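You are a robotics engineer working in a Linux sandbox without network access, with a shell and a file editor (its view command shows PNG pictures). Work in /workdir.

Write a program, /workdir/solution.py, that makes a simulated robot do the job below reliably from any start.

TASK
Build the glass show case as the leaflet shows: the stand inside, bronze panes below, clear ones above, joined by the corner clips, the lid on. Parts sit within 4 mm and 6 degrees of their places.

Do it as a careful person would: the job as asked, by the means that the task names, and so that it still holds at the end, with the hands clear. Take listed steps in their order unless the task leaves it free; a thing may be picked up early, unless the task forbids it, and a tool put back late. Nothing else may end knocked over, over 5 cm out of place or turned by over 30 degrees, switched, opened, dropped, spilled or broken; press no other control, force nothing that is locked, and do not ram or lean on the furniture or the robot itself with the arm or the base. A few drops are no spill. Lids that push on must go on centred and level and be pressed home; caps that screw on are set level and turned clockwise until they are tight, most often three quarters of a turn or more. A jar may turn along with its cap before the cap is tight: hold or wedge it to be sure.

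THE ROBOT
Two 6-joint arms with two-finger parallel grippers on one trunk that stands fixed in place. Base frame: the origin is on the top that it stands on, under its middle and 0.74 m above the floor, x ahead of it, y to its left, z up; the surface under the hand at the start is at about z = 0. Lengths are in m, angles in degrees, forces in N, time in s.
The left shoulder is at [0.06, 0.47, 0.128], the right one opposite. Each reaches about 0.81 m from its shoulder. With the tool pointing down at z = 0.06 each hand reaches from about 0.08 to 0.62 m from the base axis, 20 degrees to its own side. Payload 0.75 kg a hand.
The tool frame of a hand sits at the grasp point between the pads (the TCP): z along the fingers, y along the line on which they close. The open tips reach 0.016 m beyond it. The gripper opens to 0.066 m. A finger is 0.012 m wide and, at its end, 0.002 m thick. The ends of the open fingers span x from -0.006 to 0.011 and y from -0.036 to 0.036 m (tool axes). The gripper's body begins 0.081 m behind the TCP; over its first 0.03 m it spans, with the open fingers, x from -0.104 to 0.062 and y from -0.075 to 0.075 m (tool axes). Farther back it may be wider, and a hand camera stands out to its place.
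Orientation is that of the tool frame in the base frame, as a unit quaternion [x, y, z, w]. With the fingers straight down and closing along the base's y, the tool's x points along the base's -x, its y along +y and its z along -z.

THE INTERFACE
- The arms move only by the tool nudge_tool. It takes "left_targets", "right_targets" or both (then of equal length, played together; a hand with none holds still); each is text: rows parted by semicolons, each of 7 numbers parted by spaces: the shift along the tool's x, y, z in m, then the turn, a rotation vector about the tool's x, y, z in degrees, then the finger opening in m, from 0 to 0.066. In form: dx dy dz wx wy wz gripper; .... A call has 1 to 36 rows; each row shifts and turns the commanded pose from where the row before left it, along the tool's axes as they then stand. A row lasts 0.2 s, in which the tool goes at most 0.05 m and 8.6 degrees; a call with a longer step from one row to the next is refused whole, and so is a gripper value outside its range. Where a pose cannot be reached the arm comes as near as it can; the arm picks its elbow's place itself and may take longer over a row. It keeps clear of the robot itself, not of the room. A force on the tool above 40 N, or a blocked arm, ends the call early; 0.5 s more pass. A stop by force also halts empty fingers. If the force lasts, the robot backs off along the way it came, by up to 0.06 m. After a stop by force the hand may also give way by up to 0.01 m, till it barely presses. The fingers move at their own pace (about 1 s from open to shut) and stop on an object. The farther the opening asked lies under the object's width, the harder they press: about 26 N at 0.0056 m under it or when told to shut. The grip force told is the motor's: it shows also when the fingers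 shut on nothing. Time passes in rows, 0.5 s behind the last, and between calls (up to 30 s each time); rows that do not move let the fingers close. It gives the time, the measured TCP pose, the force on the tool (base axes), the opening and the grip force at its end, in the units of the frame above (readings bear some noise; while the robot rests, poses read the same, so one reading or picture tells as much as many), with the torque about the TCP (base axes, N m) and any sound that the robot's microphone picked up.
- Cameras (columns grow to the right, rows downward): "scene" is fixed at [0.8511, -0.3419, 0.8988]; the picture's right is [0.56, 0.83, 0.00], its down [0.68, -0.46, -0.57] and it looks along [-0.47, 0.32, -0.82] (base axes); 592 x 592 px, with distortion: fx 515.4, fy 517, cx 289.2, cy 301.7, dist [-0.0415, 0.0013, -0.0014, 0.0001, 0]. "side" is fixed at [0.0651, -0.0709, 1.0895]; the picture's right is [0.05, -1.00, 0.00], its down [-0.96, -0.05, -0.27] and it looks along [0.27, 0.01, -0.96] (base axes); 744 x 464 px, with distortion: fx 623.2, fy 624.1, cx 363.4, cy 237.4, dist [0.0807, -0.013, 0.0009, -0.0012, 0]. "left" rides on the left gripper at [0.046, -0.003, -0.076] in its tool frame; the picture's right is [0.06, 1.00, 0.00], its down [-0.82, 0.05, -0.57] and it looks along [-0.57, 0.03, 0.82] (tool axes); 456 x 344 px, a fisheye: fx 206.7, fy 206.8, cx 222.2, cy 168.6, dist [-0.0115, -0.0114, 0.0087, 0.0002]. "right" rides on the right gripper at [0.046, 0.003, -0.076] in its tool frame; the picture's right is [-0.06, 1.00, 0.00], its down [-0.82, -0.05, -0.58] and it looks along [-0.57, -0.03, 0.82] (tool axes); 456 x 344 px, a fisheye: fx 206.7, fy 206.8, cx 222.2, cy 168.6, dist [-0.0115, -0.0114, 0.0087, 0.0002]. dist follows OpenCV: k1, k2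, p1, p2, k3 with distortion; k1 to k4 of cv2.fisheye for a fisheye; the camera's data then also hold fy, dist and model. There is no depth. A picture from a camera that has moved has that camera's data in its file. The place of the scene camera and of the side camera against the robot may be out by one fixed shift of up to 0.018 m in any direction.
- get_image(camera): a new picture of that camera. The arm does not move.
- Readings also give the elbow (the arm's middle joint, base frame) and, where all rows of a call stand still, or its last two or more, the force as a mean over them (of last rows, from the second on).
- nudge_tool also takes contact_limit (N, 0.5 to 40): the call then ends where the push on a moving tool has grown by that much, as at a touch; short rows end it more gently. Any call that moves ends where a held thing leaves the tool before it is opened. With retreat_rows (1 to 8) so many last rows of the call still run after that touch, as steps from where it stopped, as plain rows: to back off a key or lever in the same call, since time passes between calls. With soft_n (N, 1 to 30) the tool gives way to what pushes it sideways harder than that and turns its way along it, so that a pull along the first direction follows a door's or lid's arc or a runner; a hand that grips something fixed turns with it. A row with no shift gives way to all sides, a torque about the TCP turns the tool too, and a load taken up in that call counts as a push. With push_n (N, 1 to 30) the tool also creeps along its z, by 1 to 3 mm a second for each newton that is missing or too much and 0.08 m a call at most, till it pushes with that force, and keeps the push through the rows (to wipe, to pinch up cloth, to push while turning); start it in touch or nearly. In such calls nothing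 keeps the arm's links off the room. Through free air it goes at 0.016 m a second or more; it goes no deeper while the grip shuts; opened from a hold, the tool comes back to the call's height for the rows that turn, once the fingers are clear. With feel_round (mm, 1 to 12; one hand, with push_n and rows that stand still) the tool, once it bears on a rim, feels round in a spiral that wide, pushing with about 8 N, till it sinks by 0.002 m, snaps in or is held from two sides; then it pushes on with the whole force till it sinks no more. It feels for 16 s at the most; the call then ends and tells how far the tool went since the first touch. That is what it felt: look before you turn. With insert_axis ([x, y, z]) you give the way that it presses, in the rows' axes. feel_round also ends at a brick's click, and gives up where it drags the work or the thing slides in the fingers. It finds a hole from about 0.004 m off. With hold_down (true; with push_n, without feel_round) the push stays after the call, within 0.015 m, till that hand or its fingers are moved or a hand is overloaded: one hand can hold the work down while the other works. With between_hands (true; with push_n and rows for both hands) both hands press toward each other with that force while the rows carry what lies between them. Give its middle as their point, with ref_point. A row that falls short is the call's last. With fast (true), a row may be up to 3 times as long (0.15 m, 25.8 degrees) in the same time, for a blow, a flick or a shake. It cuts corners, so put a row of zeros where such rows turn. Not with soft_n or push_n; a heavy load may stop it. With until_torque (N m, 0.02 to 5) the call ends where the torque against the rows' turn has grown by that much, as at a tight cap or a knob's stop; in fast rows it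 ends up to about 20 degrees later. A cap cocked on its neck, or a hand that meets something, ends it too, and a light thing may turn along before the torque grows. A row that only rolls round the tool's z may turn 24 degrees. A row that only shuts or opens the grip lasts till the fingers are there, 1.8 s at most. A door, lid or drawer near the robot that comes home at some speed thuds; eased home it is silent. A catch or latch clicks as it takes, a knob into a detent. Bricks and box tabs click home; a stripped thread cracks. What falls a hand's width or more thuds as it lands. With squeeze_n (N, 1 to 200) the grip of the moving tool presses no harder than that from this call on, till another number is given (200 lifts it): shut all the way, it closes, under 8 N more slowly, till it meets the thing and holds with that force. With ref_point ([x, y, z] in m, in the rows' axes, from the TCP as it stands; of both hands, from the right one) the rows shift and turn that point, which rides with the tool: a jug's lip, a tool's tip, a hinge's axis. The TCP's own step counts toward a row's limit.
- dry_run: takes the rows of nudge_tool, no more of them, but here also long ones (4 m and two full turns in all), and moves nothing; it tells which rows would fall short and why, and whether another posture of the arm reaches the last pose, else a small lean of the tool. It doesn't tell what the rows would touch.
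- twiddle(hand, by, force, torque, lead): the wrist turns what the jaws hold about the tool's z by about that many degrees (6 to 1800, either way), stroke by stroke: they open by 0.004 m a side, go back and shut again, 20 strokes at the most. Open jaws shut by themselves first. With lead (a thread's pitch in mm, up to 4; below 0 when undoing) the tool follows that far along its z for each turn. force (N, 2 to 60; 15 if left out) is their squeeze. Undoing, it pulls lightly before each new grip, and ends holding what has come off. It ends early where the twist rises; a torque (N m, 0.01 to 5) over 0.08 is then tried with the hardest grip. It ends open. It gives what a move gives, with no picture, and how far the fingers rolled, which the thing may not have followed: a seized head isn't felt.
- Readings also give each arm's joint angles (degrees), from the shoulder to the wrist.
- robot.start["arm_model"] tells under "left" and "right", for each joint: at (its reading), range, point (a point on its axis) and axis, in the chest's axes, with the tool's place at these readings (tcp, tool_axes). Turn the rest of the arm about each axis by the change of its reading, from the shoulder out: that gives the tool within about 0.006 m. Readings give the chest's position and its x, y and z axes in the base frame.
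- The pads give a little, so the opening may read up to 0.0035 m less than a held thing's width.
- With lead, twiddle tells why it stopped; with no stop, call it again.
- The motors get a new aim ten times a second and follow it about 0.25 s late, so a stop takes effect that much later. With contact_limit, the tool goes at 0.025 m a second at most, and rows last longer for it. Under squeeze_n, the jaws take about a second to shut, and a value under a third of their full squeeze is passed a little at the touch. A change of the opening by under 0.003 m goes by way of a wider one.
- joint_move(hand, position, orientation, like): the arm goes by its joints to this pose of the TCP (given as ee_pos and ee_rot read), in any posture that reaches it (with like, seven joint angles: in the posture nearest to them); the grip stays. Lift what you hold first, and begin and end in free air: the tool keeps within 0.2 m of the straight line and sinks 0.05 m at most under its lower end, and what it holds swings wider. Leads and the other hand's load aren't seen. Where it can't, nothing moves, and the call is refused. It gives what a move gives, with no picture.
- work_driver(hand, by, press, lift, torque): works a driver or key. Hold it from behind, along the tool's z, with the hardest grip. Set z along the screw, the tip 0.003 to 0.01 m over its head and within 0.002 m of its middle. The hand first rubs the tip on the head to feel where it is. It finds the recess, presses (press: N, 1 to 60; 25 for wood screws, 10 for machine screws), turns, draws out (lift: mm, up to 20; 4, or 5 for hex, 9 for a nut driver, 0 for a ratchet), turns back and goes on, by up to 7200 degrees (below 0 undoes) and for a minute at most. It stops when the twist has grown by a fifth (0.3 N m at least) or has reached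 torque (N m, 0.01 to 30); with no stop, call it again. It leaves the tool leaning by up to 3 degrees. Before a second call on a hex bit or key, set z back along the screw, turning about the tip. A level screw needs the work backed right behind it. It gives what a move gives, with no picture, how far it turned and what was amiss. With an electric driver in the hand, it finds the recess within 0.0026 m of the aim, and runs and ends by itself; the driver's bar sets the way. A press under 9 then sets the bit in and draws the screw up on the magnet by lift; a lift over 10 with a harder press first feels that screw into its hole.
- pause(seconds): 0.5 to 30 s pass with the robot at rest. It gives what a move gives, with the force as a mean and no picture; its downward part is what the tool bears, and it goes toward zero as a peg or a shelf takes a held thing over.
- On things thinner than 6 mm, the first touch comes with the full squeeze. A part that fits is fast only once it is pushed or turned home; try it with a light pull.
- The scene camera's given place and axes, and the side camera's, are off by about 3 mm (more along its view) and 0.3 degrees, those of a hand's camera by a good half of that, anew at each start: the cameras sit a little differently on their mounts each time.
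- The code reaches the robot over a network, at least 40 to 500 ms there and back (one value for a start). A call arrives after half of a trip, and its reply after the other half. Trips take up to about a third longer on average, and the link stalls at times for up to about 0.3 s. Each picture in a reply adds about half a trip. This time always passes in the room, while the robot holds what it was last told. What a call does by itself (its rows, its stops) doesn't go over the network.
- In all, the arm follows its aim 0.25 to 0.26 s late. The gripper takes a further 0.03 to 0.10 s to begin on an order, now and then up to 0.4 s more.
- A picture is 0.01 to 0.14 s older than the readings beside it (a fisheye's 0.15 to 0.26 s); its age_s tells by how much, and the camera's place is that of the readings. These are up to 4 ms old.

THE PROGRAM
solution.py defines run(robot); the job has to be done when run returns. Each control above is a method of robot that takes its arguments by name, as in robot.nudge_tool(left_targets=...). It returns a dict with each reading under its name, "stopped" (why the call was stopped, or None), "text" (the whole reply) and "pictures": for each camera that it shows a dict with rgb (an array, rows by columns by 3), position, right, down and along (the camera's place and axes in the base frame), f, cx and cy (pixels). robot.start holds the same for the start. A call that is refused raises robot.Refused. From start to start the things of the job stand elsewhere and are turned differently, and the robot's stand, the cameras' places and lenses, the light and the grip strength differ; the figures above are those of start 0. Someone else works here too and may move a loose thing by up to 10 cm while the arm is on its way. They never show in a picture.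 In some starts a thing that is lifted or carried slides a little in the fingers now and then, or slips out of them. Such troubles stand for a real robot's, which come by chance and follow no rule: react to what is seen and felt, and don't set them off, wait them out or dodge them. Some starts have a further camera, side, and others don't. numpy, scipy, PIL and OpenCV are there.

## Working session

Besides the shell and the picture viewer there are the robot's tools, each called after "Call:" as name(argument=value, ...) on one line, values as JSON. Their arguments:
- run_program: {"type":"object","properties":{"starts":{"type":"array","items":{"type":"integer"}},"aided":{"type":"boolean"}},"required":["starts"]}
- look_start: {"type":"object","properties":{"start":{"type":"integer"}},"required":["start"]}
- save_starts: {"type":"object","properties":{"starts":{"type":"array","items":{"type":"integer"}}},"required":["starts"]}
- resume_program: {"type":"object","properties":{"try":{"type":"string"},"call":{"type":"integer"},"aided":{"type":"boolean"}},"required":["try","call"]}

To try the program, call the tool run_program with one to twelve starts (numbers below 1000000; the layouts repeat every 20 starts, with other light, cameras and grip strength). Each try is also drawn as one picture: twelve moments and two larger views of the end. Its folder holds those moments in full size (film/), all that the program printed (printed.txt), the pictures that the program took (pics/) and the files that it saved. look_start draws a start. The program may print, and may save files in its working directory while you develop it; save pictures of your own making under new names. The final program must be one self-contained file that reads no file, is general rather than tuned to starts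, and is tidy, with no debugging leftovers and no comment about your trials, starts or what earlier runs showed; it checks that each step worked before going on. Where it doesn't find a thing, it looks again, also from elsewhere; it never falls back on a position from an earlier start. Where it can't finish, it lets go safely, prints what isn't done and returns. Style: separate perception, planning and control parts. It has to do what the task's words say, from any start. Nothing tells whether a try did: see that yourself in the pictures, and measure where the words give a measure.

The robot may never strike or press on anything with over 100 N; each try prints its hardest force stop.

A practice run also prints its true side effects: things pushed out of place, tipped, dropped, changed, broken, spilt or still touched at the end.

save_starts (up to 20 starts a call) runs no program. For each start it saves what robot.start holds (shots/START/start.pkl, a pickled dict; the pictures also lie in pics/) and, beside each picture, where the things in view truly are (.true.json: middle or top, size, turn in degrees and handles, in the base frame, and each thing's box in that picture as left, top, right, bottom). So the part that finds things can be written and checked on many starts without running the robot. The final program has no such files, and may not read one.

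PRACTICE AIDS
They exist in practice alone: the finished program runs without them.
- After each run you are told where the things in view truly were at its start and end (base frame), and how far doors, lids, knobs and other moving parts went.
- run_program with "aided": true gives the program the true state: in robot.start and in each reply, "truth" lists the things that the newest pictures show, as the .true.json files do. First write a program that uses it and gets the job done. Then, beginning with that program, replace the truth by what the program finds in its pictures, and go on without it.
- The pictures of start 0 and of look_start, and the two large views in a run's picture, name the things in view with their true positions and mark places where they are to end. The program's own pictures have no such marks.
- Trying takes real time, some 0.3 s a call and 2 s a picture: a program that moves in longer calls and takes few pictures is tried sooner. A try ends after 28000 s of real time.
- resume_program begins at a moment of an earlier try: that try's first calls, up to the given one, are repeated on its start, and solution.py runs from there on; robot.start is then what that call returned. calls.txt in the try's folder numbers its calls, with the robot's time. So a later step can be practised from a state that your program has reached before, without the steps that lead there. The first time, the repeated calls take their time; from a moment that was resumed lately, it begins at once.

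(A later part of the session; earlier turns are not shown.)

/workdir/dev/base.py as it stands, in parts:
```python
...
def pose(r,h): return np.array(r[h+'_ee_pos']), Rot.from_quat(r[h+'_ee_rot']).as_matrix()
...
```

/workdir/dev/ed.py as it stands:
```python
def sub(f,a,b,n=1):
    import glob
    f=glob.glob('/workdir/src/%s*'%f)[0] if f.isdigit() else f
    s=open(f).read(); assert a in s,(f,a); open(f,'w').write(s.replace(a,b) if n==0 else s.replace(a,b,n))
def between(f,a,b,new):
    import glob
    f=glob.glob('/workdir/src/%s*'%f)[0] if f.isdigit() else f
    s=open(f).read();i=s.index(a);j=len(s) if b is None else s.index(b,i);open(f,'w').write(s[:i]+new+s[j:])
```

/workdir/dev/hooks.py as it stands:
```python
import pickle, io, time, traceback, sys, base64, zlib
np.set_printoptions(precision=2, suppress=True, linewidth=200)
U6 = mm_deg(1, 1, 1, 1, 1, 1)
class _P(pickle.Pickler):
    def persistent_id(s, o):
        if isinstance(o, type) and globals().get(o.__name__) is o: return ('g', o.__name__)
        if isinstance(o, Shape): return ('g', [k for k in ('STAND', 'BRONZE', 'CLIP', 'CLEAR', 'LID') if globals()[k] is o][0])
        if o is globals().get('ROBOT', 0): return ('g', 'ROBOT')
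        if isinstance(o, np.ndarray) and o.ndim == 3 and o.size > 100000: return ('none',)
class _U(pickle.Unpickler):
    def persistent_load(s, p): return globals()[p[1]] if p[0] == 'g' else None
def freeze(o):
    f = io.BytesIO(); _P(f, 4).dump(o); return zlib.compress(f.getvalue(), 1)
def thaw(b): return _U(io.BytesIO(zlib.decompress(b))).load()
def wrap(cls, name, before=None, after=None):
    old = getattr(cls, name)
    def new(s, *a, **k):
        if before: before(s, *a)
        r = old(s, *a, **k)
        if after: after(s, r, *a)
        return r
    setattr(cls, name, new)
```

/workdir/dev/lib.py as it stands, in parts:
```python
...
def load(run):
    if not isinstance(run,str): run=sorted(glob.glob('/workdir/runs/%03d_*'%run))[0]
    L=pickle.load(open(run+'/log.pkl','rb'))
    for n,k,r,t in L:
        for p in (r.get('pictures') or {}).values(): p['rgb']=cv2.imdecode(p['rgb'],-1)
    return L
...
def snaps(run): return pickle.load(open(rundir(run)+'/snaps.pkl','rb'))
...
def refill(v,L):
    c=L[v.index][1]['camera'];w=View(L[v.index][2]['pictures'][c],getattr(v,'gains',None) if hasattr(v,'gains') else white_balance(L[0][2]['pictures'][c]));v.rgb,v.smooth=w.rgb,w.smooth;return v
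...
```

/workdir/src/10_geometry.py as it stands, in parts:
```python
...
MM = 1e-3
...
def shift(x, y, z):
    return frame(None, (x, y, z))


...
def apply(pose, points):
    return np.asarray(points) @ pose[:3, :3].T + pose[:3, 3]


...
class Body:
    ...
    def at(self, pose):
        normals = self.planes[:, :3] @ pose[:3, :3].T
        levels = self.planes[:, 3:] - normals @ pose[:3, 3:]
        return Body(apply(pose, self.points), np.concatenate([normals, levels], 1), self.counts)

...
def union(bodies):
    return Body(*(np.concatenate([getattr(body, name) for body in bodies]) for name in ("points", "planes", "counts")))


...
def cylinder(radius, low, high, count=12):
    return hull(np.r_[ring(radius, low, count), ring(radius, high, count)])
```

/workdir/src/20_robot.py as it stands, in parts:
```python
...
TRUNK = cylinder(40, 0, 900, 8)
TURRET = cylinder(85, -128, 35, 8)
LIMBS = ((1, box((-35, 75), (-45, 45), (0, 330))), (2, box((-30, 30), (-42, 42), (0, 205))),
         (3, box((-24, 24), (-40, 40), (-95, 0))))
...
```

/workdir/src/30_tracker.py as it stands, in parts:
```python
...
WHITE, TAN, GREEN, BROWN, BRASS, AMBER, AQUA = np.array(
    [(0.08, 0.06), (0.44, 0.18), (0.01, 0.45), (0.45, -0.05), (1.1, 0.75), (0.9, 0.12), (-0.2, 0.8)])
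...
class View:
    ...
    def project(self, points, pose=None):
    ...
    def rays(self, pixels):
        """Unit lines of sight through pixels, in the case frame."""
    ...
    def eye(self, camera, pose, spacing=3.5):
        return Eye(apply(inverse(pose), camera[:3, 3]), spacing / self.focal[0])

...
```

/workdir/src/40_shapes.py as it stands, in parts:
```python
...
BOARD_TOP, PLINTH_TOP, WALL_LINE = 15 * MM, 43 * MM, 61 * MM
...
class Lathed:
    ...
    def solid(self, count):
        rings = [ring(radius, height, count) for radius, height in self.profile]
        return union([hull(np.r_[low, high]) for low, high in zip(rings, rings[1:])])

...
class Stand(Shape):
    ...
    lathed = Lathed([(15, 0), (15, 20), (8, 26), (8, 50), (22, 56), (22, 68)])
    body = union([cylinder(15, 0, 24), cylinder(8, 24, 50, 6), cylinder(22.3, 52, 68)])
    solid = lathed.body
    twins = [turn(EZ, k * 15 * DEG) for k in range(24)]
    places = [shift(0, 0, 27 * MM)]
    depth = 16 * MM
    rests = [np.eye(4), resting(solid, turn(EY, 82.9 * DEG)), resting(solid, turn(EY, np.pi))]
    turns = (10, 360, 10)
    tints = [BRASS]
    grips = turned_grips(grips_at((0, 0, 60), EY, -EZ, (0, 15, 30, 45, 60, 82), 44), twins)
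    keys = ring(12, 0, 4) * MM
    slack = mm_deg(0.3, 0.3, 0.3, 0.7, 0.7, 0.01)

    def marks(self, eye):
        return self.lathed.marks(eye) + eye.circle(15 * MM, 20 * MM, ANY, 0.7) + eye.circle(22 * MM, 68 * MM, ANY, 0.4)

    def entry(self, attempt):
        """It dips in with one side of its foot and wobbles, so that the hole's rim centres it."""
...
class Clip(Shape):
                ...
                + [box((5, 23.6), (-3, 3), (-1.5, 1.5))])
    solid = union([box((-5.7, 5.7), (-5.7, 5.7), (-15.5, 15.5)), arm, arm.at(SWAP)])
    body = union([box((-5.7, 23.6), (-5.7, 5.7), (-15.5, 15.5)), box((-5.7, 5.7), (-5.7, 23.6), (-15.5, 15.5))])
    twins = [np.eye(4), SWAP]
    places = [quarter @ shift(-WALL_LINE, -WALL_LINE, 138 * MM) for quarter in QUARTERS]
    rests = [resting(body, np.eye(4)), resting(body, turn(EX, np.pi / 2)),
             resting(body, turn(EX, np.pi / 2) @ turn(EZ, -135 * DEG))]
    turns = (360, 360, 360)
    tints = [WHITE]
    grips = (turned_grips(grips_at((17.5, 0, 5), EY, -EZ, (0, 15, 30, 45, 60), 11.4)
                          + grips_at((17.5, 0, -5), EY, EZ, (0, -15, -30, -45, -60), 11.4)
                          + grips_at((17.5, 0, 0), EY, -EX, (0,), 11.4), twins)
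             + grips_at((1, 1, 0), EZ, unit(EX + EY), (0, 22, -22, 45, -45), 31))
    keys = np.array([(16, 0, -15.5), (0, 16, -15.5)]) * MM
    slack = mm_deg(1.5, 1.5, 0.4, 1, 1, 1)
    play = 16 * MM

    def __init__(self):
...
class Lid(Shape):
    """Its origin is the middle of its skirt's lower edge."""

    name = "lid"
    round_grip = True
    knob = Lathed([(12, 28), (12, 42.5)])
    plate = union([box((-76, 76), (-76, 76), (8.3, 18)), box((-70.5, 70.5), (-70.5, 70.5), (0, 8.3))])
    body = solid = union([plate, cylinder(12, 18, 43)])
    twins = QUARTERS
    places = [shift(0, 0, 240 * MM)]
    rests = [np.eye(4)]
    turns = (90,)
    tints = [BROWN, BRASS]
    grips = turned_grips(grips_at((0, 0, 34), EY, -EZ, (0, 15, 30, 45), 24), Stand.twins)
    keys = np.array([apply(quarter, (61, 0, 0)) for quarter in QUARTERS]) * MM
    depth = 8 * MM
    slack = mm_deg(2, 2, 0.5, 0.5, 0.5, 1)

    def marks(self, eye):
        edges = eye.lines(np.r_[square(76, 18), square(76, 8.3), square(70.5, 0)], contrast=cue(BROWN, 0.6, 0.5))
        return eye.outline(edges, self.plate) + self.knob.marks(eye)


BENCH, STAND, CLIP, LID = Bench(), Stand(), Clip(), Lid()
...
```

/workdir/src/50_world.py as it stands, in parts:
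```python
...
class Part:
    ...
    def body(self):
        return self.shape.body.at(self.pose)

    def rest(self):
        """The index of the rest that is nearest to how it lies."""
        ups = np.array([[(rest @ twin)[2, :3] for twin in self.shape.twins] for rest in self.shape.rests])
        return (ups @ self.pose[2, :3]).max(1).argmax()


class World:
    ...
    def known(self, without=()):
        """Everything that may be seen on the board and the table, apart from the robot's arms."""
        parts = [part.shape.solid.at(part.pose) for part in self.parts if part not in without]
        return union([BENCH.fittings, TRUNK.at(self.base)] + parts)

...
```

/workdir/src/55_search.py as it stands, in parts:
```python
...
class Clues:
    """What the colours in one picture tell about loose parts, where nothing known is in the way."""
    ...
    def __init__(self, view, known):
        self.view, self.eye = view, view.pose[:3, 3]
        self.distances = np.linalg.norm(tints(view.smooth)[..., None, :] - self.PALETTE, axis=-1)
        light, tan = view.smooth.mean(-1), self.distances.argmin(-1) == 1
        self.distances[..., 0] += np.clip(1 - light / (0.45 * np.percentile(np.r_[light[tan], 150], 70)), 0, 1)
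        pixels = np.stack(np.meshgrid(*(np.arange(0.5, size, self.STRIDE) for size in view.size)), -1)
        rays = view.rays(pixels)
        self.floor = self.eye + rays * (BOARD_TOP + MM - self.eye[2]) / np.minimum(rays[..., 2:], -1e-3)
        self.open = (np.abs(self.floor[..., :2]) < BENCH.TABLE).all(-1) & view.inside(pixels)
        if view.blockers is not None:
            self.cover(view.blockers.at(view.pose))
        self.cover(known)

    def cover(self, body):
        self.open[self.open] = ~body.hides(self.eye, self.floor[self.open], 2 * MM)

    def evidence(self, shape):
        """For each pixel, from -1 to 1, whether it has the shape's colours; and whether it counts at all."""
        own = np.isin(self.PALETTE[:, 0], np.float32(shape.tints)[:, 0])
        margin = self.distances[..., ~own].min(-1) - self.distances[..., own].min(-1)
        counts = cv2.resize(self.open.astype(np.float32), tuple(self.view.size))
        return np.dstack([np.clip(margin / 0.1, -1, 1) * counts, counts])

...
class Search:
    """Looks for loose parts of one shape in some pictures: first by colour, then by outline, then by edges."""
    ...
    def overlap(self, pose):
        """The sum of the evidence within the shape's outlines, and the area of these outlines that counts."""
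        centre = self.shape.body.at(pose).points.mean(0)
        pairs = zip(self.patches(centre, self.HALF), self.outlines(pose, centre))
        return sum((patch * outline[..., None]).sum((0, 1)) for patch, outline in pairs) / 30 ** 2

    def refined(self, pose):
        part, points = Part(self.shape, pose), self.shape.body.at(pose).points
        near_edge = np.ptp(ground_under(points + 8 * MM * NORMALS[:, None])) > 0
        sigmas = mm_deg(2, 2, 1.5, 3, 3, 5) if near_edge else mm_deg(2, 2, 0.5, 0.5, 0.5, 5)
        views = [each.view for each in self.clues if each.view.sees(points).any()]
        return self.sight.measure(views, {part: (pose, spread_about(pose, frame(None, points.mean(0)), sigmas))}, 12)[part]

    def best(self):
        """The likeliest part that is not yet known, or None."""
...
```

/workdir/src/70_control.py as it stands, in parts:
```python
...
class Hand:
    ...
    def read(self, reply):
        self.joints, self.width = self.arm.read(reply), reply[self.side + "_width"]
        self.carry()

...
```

View /workdir/v/a.png

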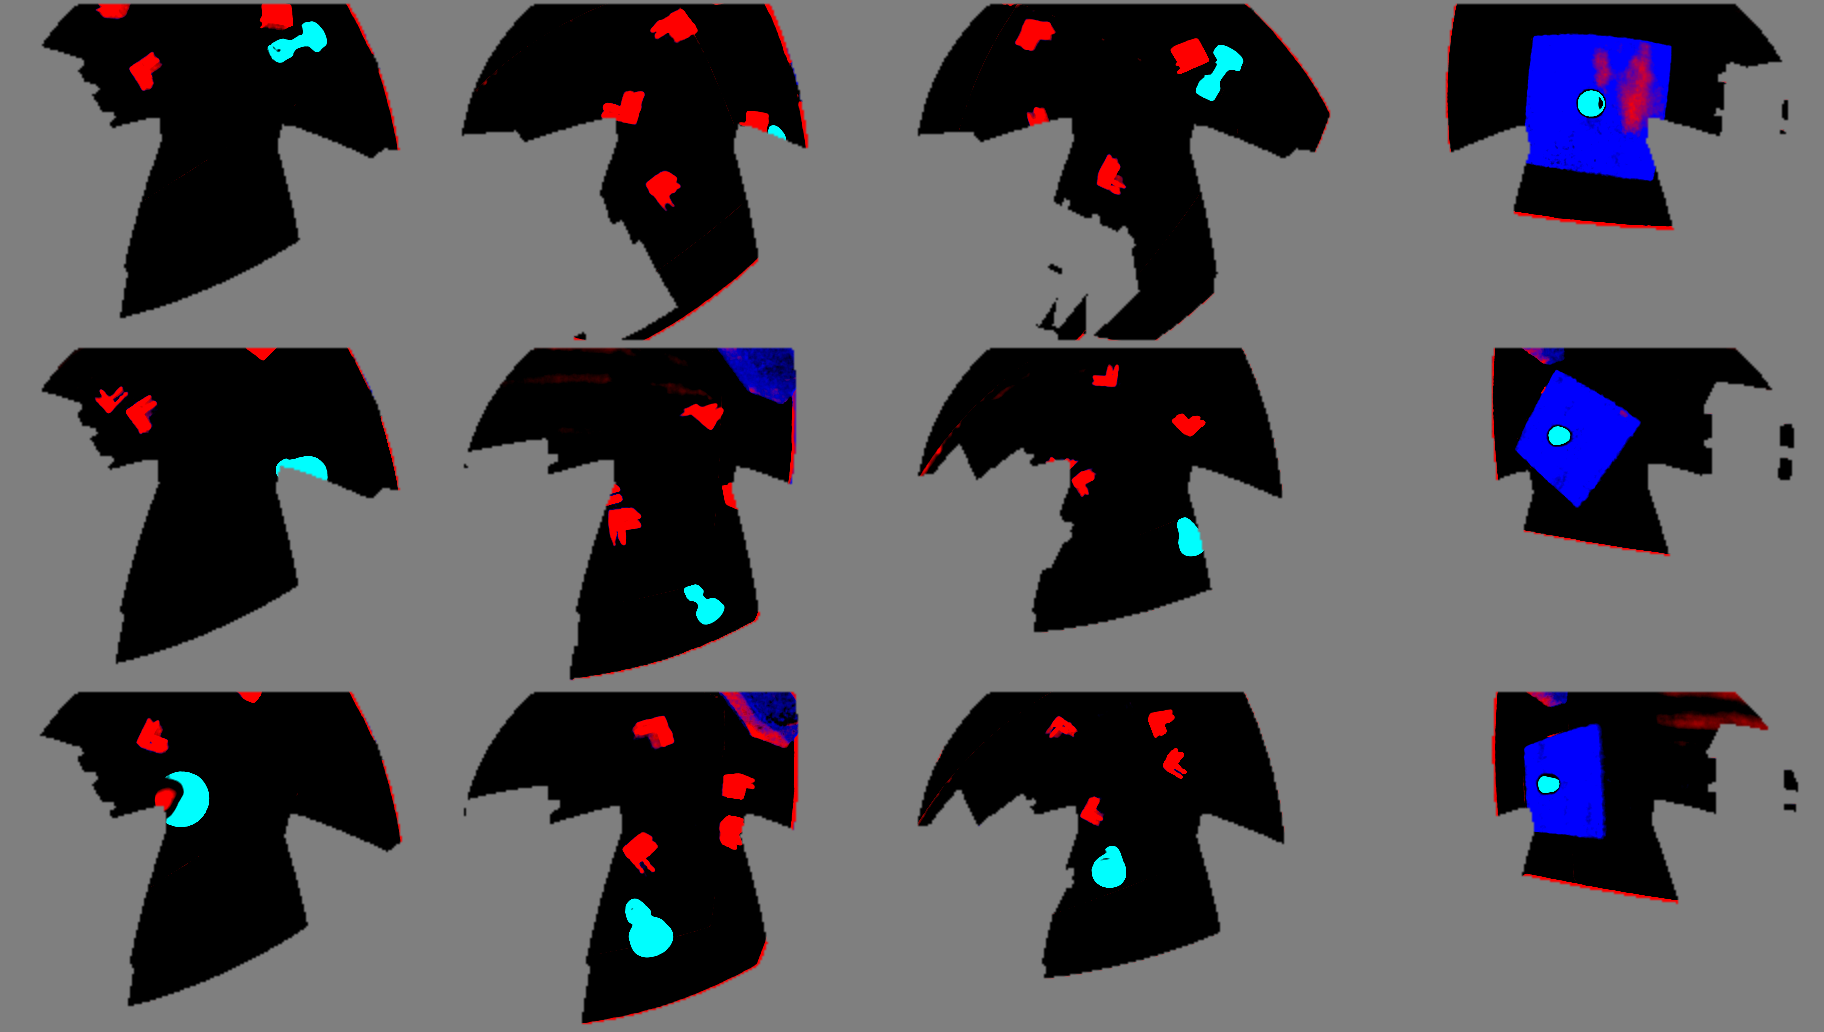

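```bash
cd /workdir; cat > dev/t.py <<'E'
exec(open('dev/ed.py').read())
sub('55','''        self.distances[..., 0] += np.clip(1 - light / (0.45 * np.percentile(np.r_[light[tan], 150], 70)), 0, 1)
''','''        self.lightness = light / np.percentile(np.r_[light[tan], 150], 70)
''')
sub('55','''        self.floor = self.eye + rays * (BOARD_TOP + MM - self.eye[2]) / np.minimum(rays[..., 2:], -1e-3)''','''        self.floor = self.eye - rays * self.eye[2] / np.minimum(rays[..., 2:], -1e-3)''')
sub('55','''        counts = cv2.resize(self.open.astype(np.float32), tuple(self.view.size))
        return np.dstack([np.clip(margin / 0.1, -1, 1) * counts, counts])''','''        counts = cv2.resize(self.open.astype(np.float32), tuple(self.view.size))
        return np.dstack([np.clip(np.minimum(margin, self.lightness - shape.darkest) / 0.1, -1, 1) * counts, counts])''')
sub('40','''    tints = [WHITE]
''','''    tints, darkest = [WHITE], 0.33
''')
sub('40','''    tints = [BRASS]
''','''    tints, darkest = [BRASS], 0
''')
sub('40','''    tints = [BROWN, BRASS]
''','''    tints, darkest = [BROWN, BRASS], 0
''')
sub('20','''TURRET = cylinder(85, -128, 35, 8)''','''TURRET = cylinder(85, -128, 35, 8)
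FEET = union([cylinder(130, 0, 22).at(shift(0.02, side * 0.47, 0)) for side in (1, -1)])''')
sub('50','''return union([BENCH.fittings, TRUNK.at(self.base)] + parts)''','''return union([BENCH.fittings, union([TRUNK, FEET]).at(self.base)] + parts)''')
E
python3 dev/t.py; cat > dev/det.py <<'E'
exec(open('dev/lib.py').read())
ROBOT=None
def outline_on(img,v,body,scale,col):
    for piece in np.split(body.points,body.first_points[1:]):
        u=v.project(piece)
        if np.abs(u).max()<2000: cv2.polylines(img,[cv2.convexHull((((u+.5)*scale-.5)*16).astype(np.int32))],True,col,1,cv2.LINE_AA,4)
NAMES={'clip':'corner clip','stand':'display stand','lid':'case lid'}
if __name__=='__main__':
  ks=eval(os.environ.get('KS','(2,3,4,5,6,7)'))
  for n in sys.argv[1:]:
    d=f'runs/016_start{n}';L=load(d);B,V=thaw([b for t,i,b in snaps(d) if t=='views'][0])
    T=[t for l in L for t in (l[2].get('truth') or [])];pl=np.array([t for t in T if t['name']=='case plinth'][0]['centre'])*(1,1,0)
    t0=time.time();C=[Clues(refill(V[k],L),B.world.known()) for k in ks]
    for shape in (LID,STAND,CLIP):
        for i in range(len(shape.places)+1):
            S=Search(B.sight,C,shape);p=S.best()
            if p is None:
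                if i<len(shape.places): print(n,'MISSING',shape.name)
                break
            B.world.parts.append(p)
            pts=shape.solid.at(p.pose).points;c=apply(p.pose,(shape.solid.points.max(0)+shape.solid.points.min(0))/2)
            t=min((t for t in T if t['name']==NAMES[shape.name]),key=lambda t:np.linalg.norm(np.array(t['centre'])-pl-c))
            e,a=S.overlap(p.pose);f=S.refined(p.pose)
            print(n,shape.name,'EXTRA' if i==len(shape.places) else '','rest',p.rest(),(c/MM).round(),'err',((c+pl-t['centre'])/MM).round(1),'ov %.2f a %.1f sup %.2f'%(e/a,a,f.support),'yaw %.0f %s'%(np.degrees(np.arctan2(p.pose[1,0],p.pose[0,0])),t['yaw']),'tilt %.0f'%np.degrees(np.arccos(abs(p.pose[2,2]))),'%.1fs'%(time.time()-t0))
            for c in C: c.cover(p.shape.solid.at(p.pose))
E
(python3 dev/det.py 20 41 62 84 106 > /tmp/a.txt 2>&1 &  python3 dev/det.py 128 149 192 213 237 259 > /tmp/b.txt 2>&1; wait); cat /tmp/a.txt /tmp/b.txt
```

```text
20 lid  rest 0 [  59. -407.   36.] err [-0.4 -1.5 -1.1] ov 0.71 a 1.6 sup 0.56 yaw 76 -104.0 tilt 1 2.9s
20 stand  rest 1 [242. 351.  19.] err [ 2.4 -0.8 -0.3] ov 0.52 a 1.8 sup 0.52 yaw -0 83.0 tilt 82 5.3s
20 clip  rest 0 [ 42. 368.  31.] err [-0.   0.4  0. ] ov 0.82 a 5.5 sup 0.76 yaw -163 16.0 tilt 0 8.6s
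20 clip  rest 0 [121. 382.  31.] err [ 1.  -0.2 -0.2] ov 0.89 a 3.5 sup 0.78 yaw -77 103.0 tilt 0 11.2s
20 clip  rest 0 [  2. 288.  31.] err [-0.5  0.2  0. ] ov 0.64 a 5.7 sup 0.67 yaw -107 73.0 tilt 0 14.2s
20 clip  rest 0 [ 83. 308.  31.] err [-0.8 -0.6 -0. ] ov 0.69 a 3.4 sup 0.77 yaw 168 -12.0 tilt 0 16.8s
41 lid  rest 0 [  52. -373.   37.] err [ 0.  -0.3 -0.2] ov 0.69 a 1.4 sup 0.72 yaw -3 -4.0 tilt 0 2.7s
41 stand  rest 1 [127. 460.  18.] err [-0.1 -0.2 -0.8] ov 0.50 a 2.4 sup 0.45 yaw 88 -172.0 tilt 81 5.5s
41 clip  rest 1 [ 84. 458.  15.] err [0.1 2.1 0.9] ov 0.64 a 9.2 sup 0.65 yaw -121 151.0 tilt 90 8.5s
41 clip  rest 0 [-73. 387.  31.] err [ 0.   0.4 -0.3] ov 0.88 a 5.3 sup 0.70 yaw -80 101.0 tilt 0 10.9s
41 clip  rest 0 [ 80. 295.  31.] err [-0.2  0.2  0.1] ov 0.78 a 6.7 sup 0.68 yaw -0 180.0 tilt 0 13.8s
41 clip  rest 0 [-27. 302.  31.] err [-1.3  0.6  0.1] ov 0.75 a 5.9 sup 0.68 yaw 136 -44.0 tilt 0 16.8s
41 clip EXTRA rest 1 [-245.   16.   15.] err [-218.5 -285.   -16.4] ov 0.86 a 0.4 sup 0.65 yaw 38 -44.0 tilt 90 18.7s
62 lid  rest 0 [  18. -378.   36.] err [-2.1  0.8 -0.6] ov 0.72 a 2.0 sup 0.68 yaw 57 57.0 tilt 2 2.3s
62 MISSING stand
62 clip  rest 2 [ 88. 444.   9.] err [0.1 0.3 1.1] ov 0.90 a 7.1 sup 0.83 yaw 158 158.0 tilt 90 5.5s
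62 clip  rest 0 [  4. 406.  32.] err [-0.   0.3  1. ] ov 0.91 a 4.9 sup 0.74 yaw -30 150.0 tilt 1 8.8s
62 clip  rest 0 [-15. 304.  31.] err [0.4 1.  0. ] ov 0.83 a 4.7 sup 0.70 yaw -2 177.0 tilt 0 11.6s
62 clip  rest 0 [ 99. 358.  31.] err [0.9 0.7 0.2] ov 0.82 a 5.4 sup 0.73 yaw 47 -133.0 tilt 0 14.4s
62 clip EXTRA rest 1 [-272.   -8.   15.] err [-256.9 -311.1  -16.3] ov 0.85 a 0.5 sup 0.56 yaw 170 177.0 tilt 90 18.9s
84 lid  rest 0 [  35. -424.   36.] err [ 0.3 -1.4 -0.3] ov 0.79 a 1.3 sup 0.53 yaw 53 -127.0 tilt 8 2.3s
84 MISSING stand
84 clip  rest 0 [ 64. 451.  16.] err [ 1.   1.7 -0.1] ov 0.92 a 8.4 sup 0.77 yaw 14 -166.0 tilt 0 6.0s
84 clip  rest 0 [ 81. 389.  31.] err [0.  0.  0.1] ov 0.79 a 5.7 sup 0.72 yaw -151 29.0 tilt 0 9.0s
84 clip  rest 0 [ 85. 285.  31.] err [-0.2 -0.1  0.3] ov 0.67 a 4.0 sup 0.68 yaw 136 -44.0 tilt 0 11.8s
84 clip  rest 0 [-26. 298.  31.] err [-0.4  0.2  0.1] ov 0.32 a 8.0 sup 0.57 yaw 87 -92.0 tilt 0 14.6s
106 lid  rest 0 [  29. -415.   35.] err [-0.5 -1.1 -1.5] ov 0.68 a 1.2 sup 0.74 yaw 3 -177.0 tilt 1 1.6s
106 stand  rest 1 [126. 457.  17.] err [ 1.5  2.  -2. ] ov 0.55 a 1.7 sup 0.57 yaw 90 178.0 tilt 81 3.1s
106 clip  rest 0 [ 28. 425.  29.] err [ 0.   6.2 -1.9] ov 0.60 a 5.5 sup 0.46 yaw 132 -50.0 tilt 23 6.3s
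106 clip  rest 0 [-44. 403.  31.] err [-0.5  0.7  0.3] ov 0.59 a 4.8 sup 0.75 yaw 155 -24.0 tilt 1 9.1s
106 clip  rest 0 [ 28. 331.  31.] err [-0.5 -0.1 -0. ] ov 0.60 a 5.0 sup 0.75 yaw 128 -52.0 tilt 0 10.9s
106 clip  rest 0 [-38. 344.  31.] err [ 0.3  0.  -0. ] ov 0.48 a 5.1 sup 0.60 yaw 13 -167.0 tilt 0 13.5s
128 lid  rest 0 [  87. -419.   35.] err [ 0.4 -2.  -1.6] ov 0.70 a 1.4 sup 0.62 yaw 36 -144.0 tilt 1 2.8s
128 stand  rest 0 [190. 289.  49.] err [-0.  -0.2  0.2] ov 0.60 a 2.4 sup 0.66 yaw 0 -21.0 tilt 0 5.3s
128 clip  rest 2 [ 39. 463.   8.] err [-0.3  0.7  0.2] ov 0.96 a 5.5 sup 0.89 yaw -168 -169.0 tilt 90 8.4s
128 clip  rest 0 [-32. 373.  31.] err [-0.3  0.2 -0. ] ov 0.66 a 5.2 sup 0.67 yaw -129 51.0 tilt 0 10.6s
128 clip  rest 0 [ 90. 340.  31.] err [-0.2  0.7 -0. ] ov 0.69 a 5.0 sup 0.67 yaw 152 -28.0 tilt 0 12.7s
128 clip  rest 1 [-227.   33.   15.] err [-237.9 -270.5  -16.3] ov 0.87 a 0.9 sup 0.59 yaw 60 100.0 tilt 90 14.3s
128 clip EXTRA rest 0 [ 11. 304.  31.] err [-0.1 -0.  -0.1] ov 0.58 a 3.8 sup 0.63 yaw -80 100.0 tilt 0 16.9s
149 lid  rest 0 [  44. -435.   33.] err [ 0.5 -0.3 -1. ] ov 0.68 a 1.8 sup 0.59 yaw 1 1.0 tilt 9 2.5s
149 stand  rest 0 [132. 304.  49.] err [ 0.   0.1 -0.1] ov 0.60 a 2.5 sup 0.62 yaw 0 132.0 tilt 0 5.4s
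149 clip  rest 0 [-13. 447.  16.] err [ 0.4  1.2 -0.3] ov 0.92 a 4.0 sup 0.78 yaw -6 174.0 tilt 0 8.0s
149 clip  rest 1 [ 47. 442.  16.] err [-1.3  2.4 -0.4] ov 0.72 a 4.6 sup 0.60 yaw 111 -145.0 tilt 90 11.4s
149 clip  rest 1 [-239.   19.   15.] err [-180.  -299.8  -16.3] ov 0.84 a 1.9 sup 0.53 yaw 33 113.0 tilt 90 13.6s
149 clip  rest 0 [ 61. 315.  31.] err [-0.2  0.8  0.1] ov 0.72 a 4.4 sup 0.68 yaw 37 -144.0 tilt 0 16.3s
149 clip EXTRA rest 1 [-222.   44.   15.] err [-163.3 -274.6  -16.3] ov 0.89 a 1.0 sup 0.30 yaw 170 113.0 tilt 90 18.4s
192 lid  rest 0 [  77. -413.   36.] err [ 0.1 -1.1 -1.1] ov 0.65 a 1.6 sup 0.61 yaw 23 113.0 tilt 1 2.3s
192 stand  rest 0 [230. 375.  34.] err [ 0.4  0.5 -0.1] ov 0.66 a 1.3 sup 0.67 yaw 0 -126.0 tilt 0 3.9s
192 clip  rest 0 [ 59. 414.  32.] err [-0.3 -0.7  0.9] ov 0.90 a 5.6 sup 0.80 yaw -165 15.0 tilt 1 6.6s
192 clip  rest 0 [ 10. 400.  32.] err [ 0.3 -0.4  0.9] ov 0.77 a 5.1 sup 0.72 yaw -77 103.0 tilt 1 9.0s
192 clip  rest 0 [ 80. 295.  31.] err [-0.1  0.   0. ] ov 0.56 a 4.8 sup 0.68 yaw -0 -180.0 tilt 0 10.7s
192 clip  rest 0 [-14. 301.  31.] err [ 0.5  0.7 -0. ] ov 0.43 a 4.5 sup 0.64 yaw -43 137.0 tilt 0 13.4s
192 clip EXTRA rest 2 [-273.   -4.    8.] err [-258.7 -304.   -22.9] ov 0.86 a 0.4 sup 0.62 yaw 160 137.0 tilt 90 15.3s
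213 lid  rest 0 [  44. -346.   37.] err [ 0.3 -0.2  0.4] ov 0.29 a 2.7 sup 0.68 yaw 10 -170.0 tilt 1 2.3s
213 stand  rest 0 [132. 296.  49.] err [ 0.3  0.6 -0.2] ov 0.65 a 2.8 sup 0.72 yaw 0 -174.0 tilt 0 4.9s
213 clip  rest 0 [ 34. 453.  16.] err [ 0.6  0.9 -0.4] ov 0.86 a 3.1 sup 0.84 yaw 102 -77.0 tilt 0 7.4s
213 clip  rest 0 [101. 393.  31.] err [ 0.5  0.5 -0.2] ov 0.76 a 3.3 sup 0.73 yaw 89 -90.0 tilt 0 9.8s
213 clip  rest 0 [-29. 361.  31.] err [-0.5  1.7 -0. ] ov 0.68 a 3.2 sup 0.70 yaw 44 -135.0 tilt 0 12.3s
213 clip  rest 0 [-58. 411.  32.] err [-0.4  1.   0.6] ov 0.78 a 2.4 sup 0.82 yaw 106 -75.0 tilt 1 16.0s
213 clip EXTRA rest 2 [-366. -553.    8.] err [-337.4 -911.5  -22.9] ov 0.68 a 0.3 sup 0.20 yaw 150 -135.0 tilt 90 17.9s
237 lid  rest 0 [  87. -436.   33.] err [-0.3 -2.4 -1.5] ov 0.46 a 1.5 sup 0.49 yaw 64 -116.0 tilt 7 2.6s
237 stand  rest 0 [173. 311.  49.] err [ 0.2  0.6 -0.1] ov 0.61 a 2.4 sup 0.66 yaw 0 -84.0 tilt 0 5.2s
237 clip  rest 0 [106. 452.  16.] err [ 1.   0.2 -0.4] ov 0.80 a 4.2 sup 0.83 yaw -129 51.0 tilt 0 7.6s
237 clip  rest 0 [ 17. 407.  31.] err [-0.6  0.8  0.2] ov 0.83 a 3.1 sup 0.81 yaw 125 -56.0 tilt 1 10.3s
237 clip  rest 1 [-108.  527.   15.] err [-126.4  121.4  -16.4] ov 0.85 a 1.8 sup 0.19 yaw -100 -56.0 tilt 90 11.8s
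237 clip  rest 2 [-116.  488.    8.] err [-133.7   82.1  -22.8] ov 0.92 a 0.8 sup 0.28 yaw 132 -56.0 tilt 90 13.3s
237 clip EXTRA rest 0 [ 80. 295.  31.] err [-0.   0.3  0.2] ov 0.67 a 5.8 sup 0.71 yaw 0 180.0 tilt 0 16.0s
259 lid  rest 0 [  37. -415.   36.] err [ 0.1 -0.8 -0.5] ov 0.70 a 1.6 sup 0.58 yaw 51 142.0 tilt 1 1.9s
259 stand  rest 0 [218. 400.  32.] err [ 2.7  2.  -2. ] ov 0.69 a 1.9 sup 0.63 yaw -0 -51.0 tilt 2 3.9s
259 clip  rest 0 [ 58. 459.  16.] err [-0.5  1.2 -0.4] ov 0.96 a 3.7 sup 0.80 yaw 111 -70.0 tilt 0 6.9s
259 clip  rest 0 [ 80. 295.  31.] err [-0.   0.1  0.2] ov 0.72 a 6.4 sup 0.72 yaw -0 -180.0 tilt 0 9.5s
259 clip  rest 1 [-229.   32.   15.] err [-265.7 -242.8  -16.3] ov 0.77 a 0.9 sup 0.42 yaw 61 -80.0 tilt 90 11.4s
259 clip  rest 0 [-42. 381.  31.] err [-1.2  1.  -0.1] ov 0.45 a 3.8 sup 0.53 yaw 147 -32.0 tilt 0 13.6s
259 clip EXTRA rest 0 [ 37. 276.  31.] err [-0.3  0.6 -0. ] ov 0.48 a 4.4 sup 0.57 yaw 101 -80.0 tilt 0 16.5s
```

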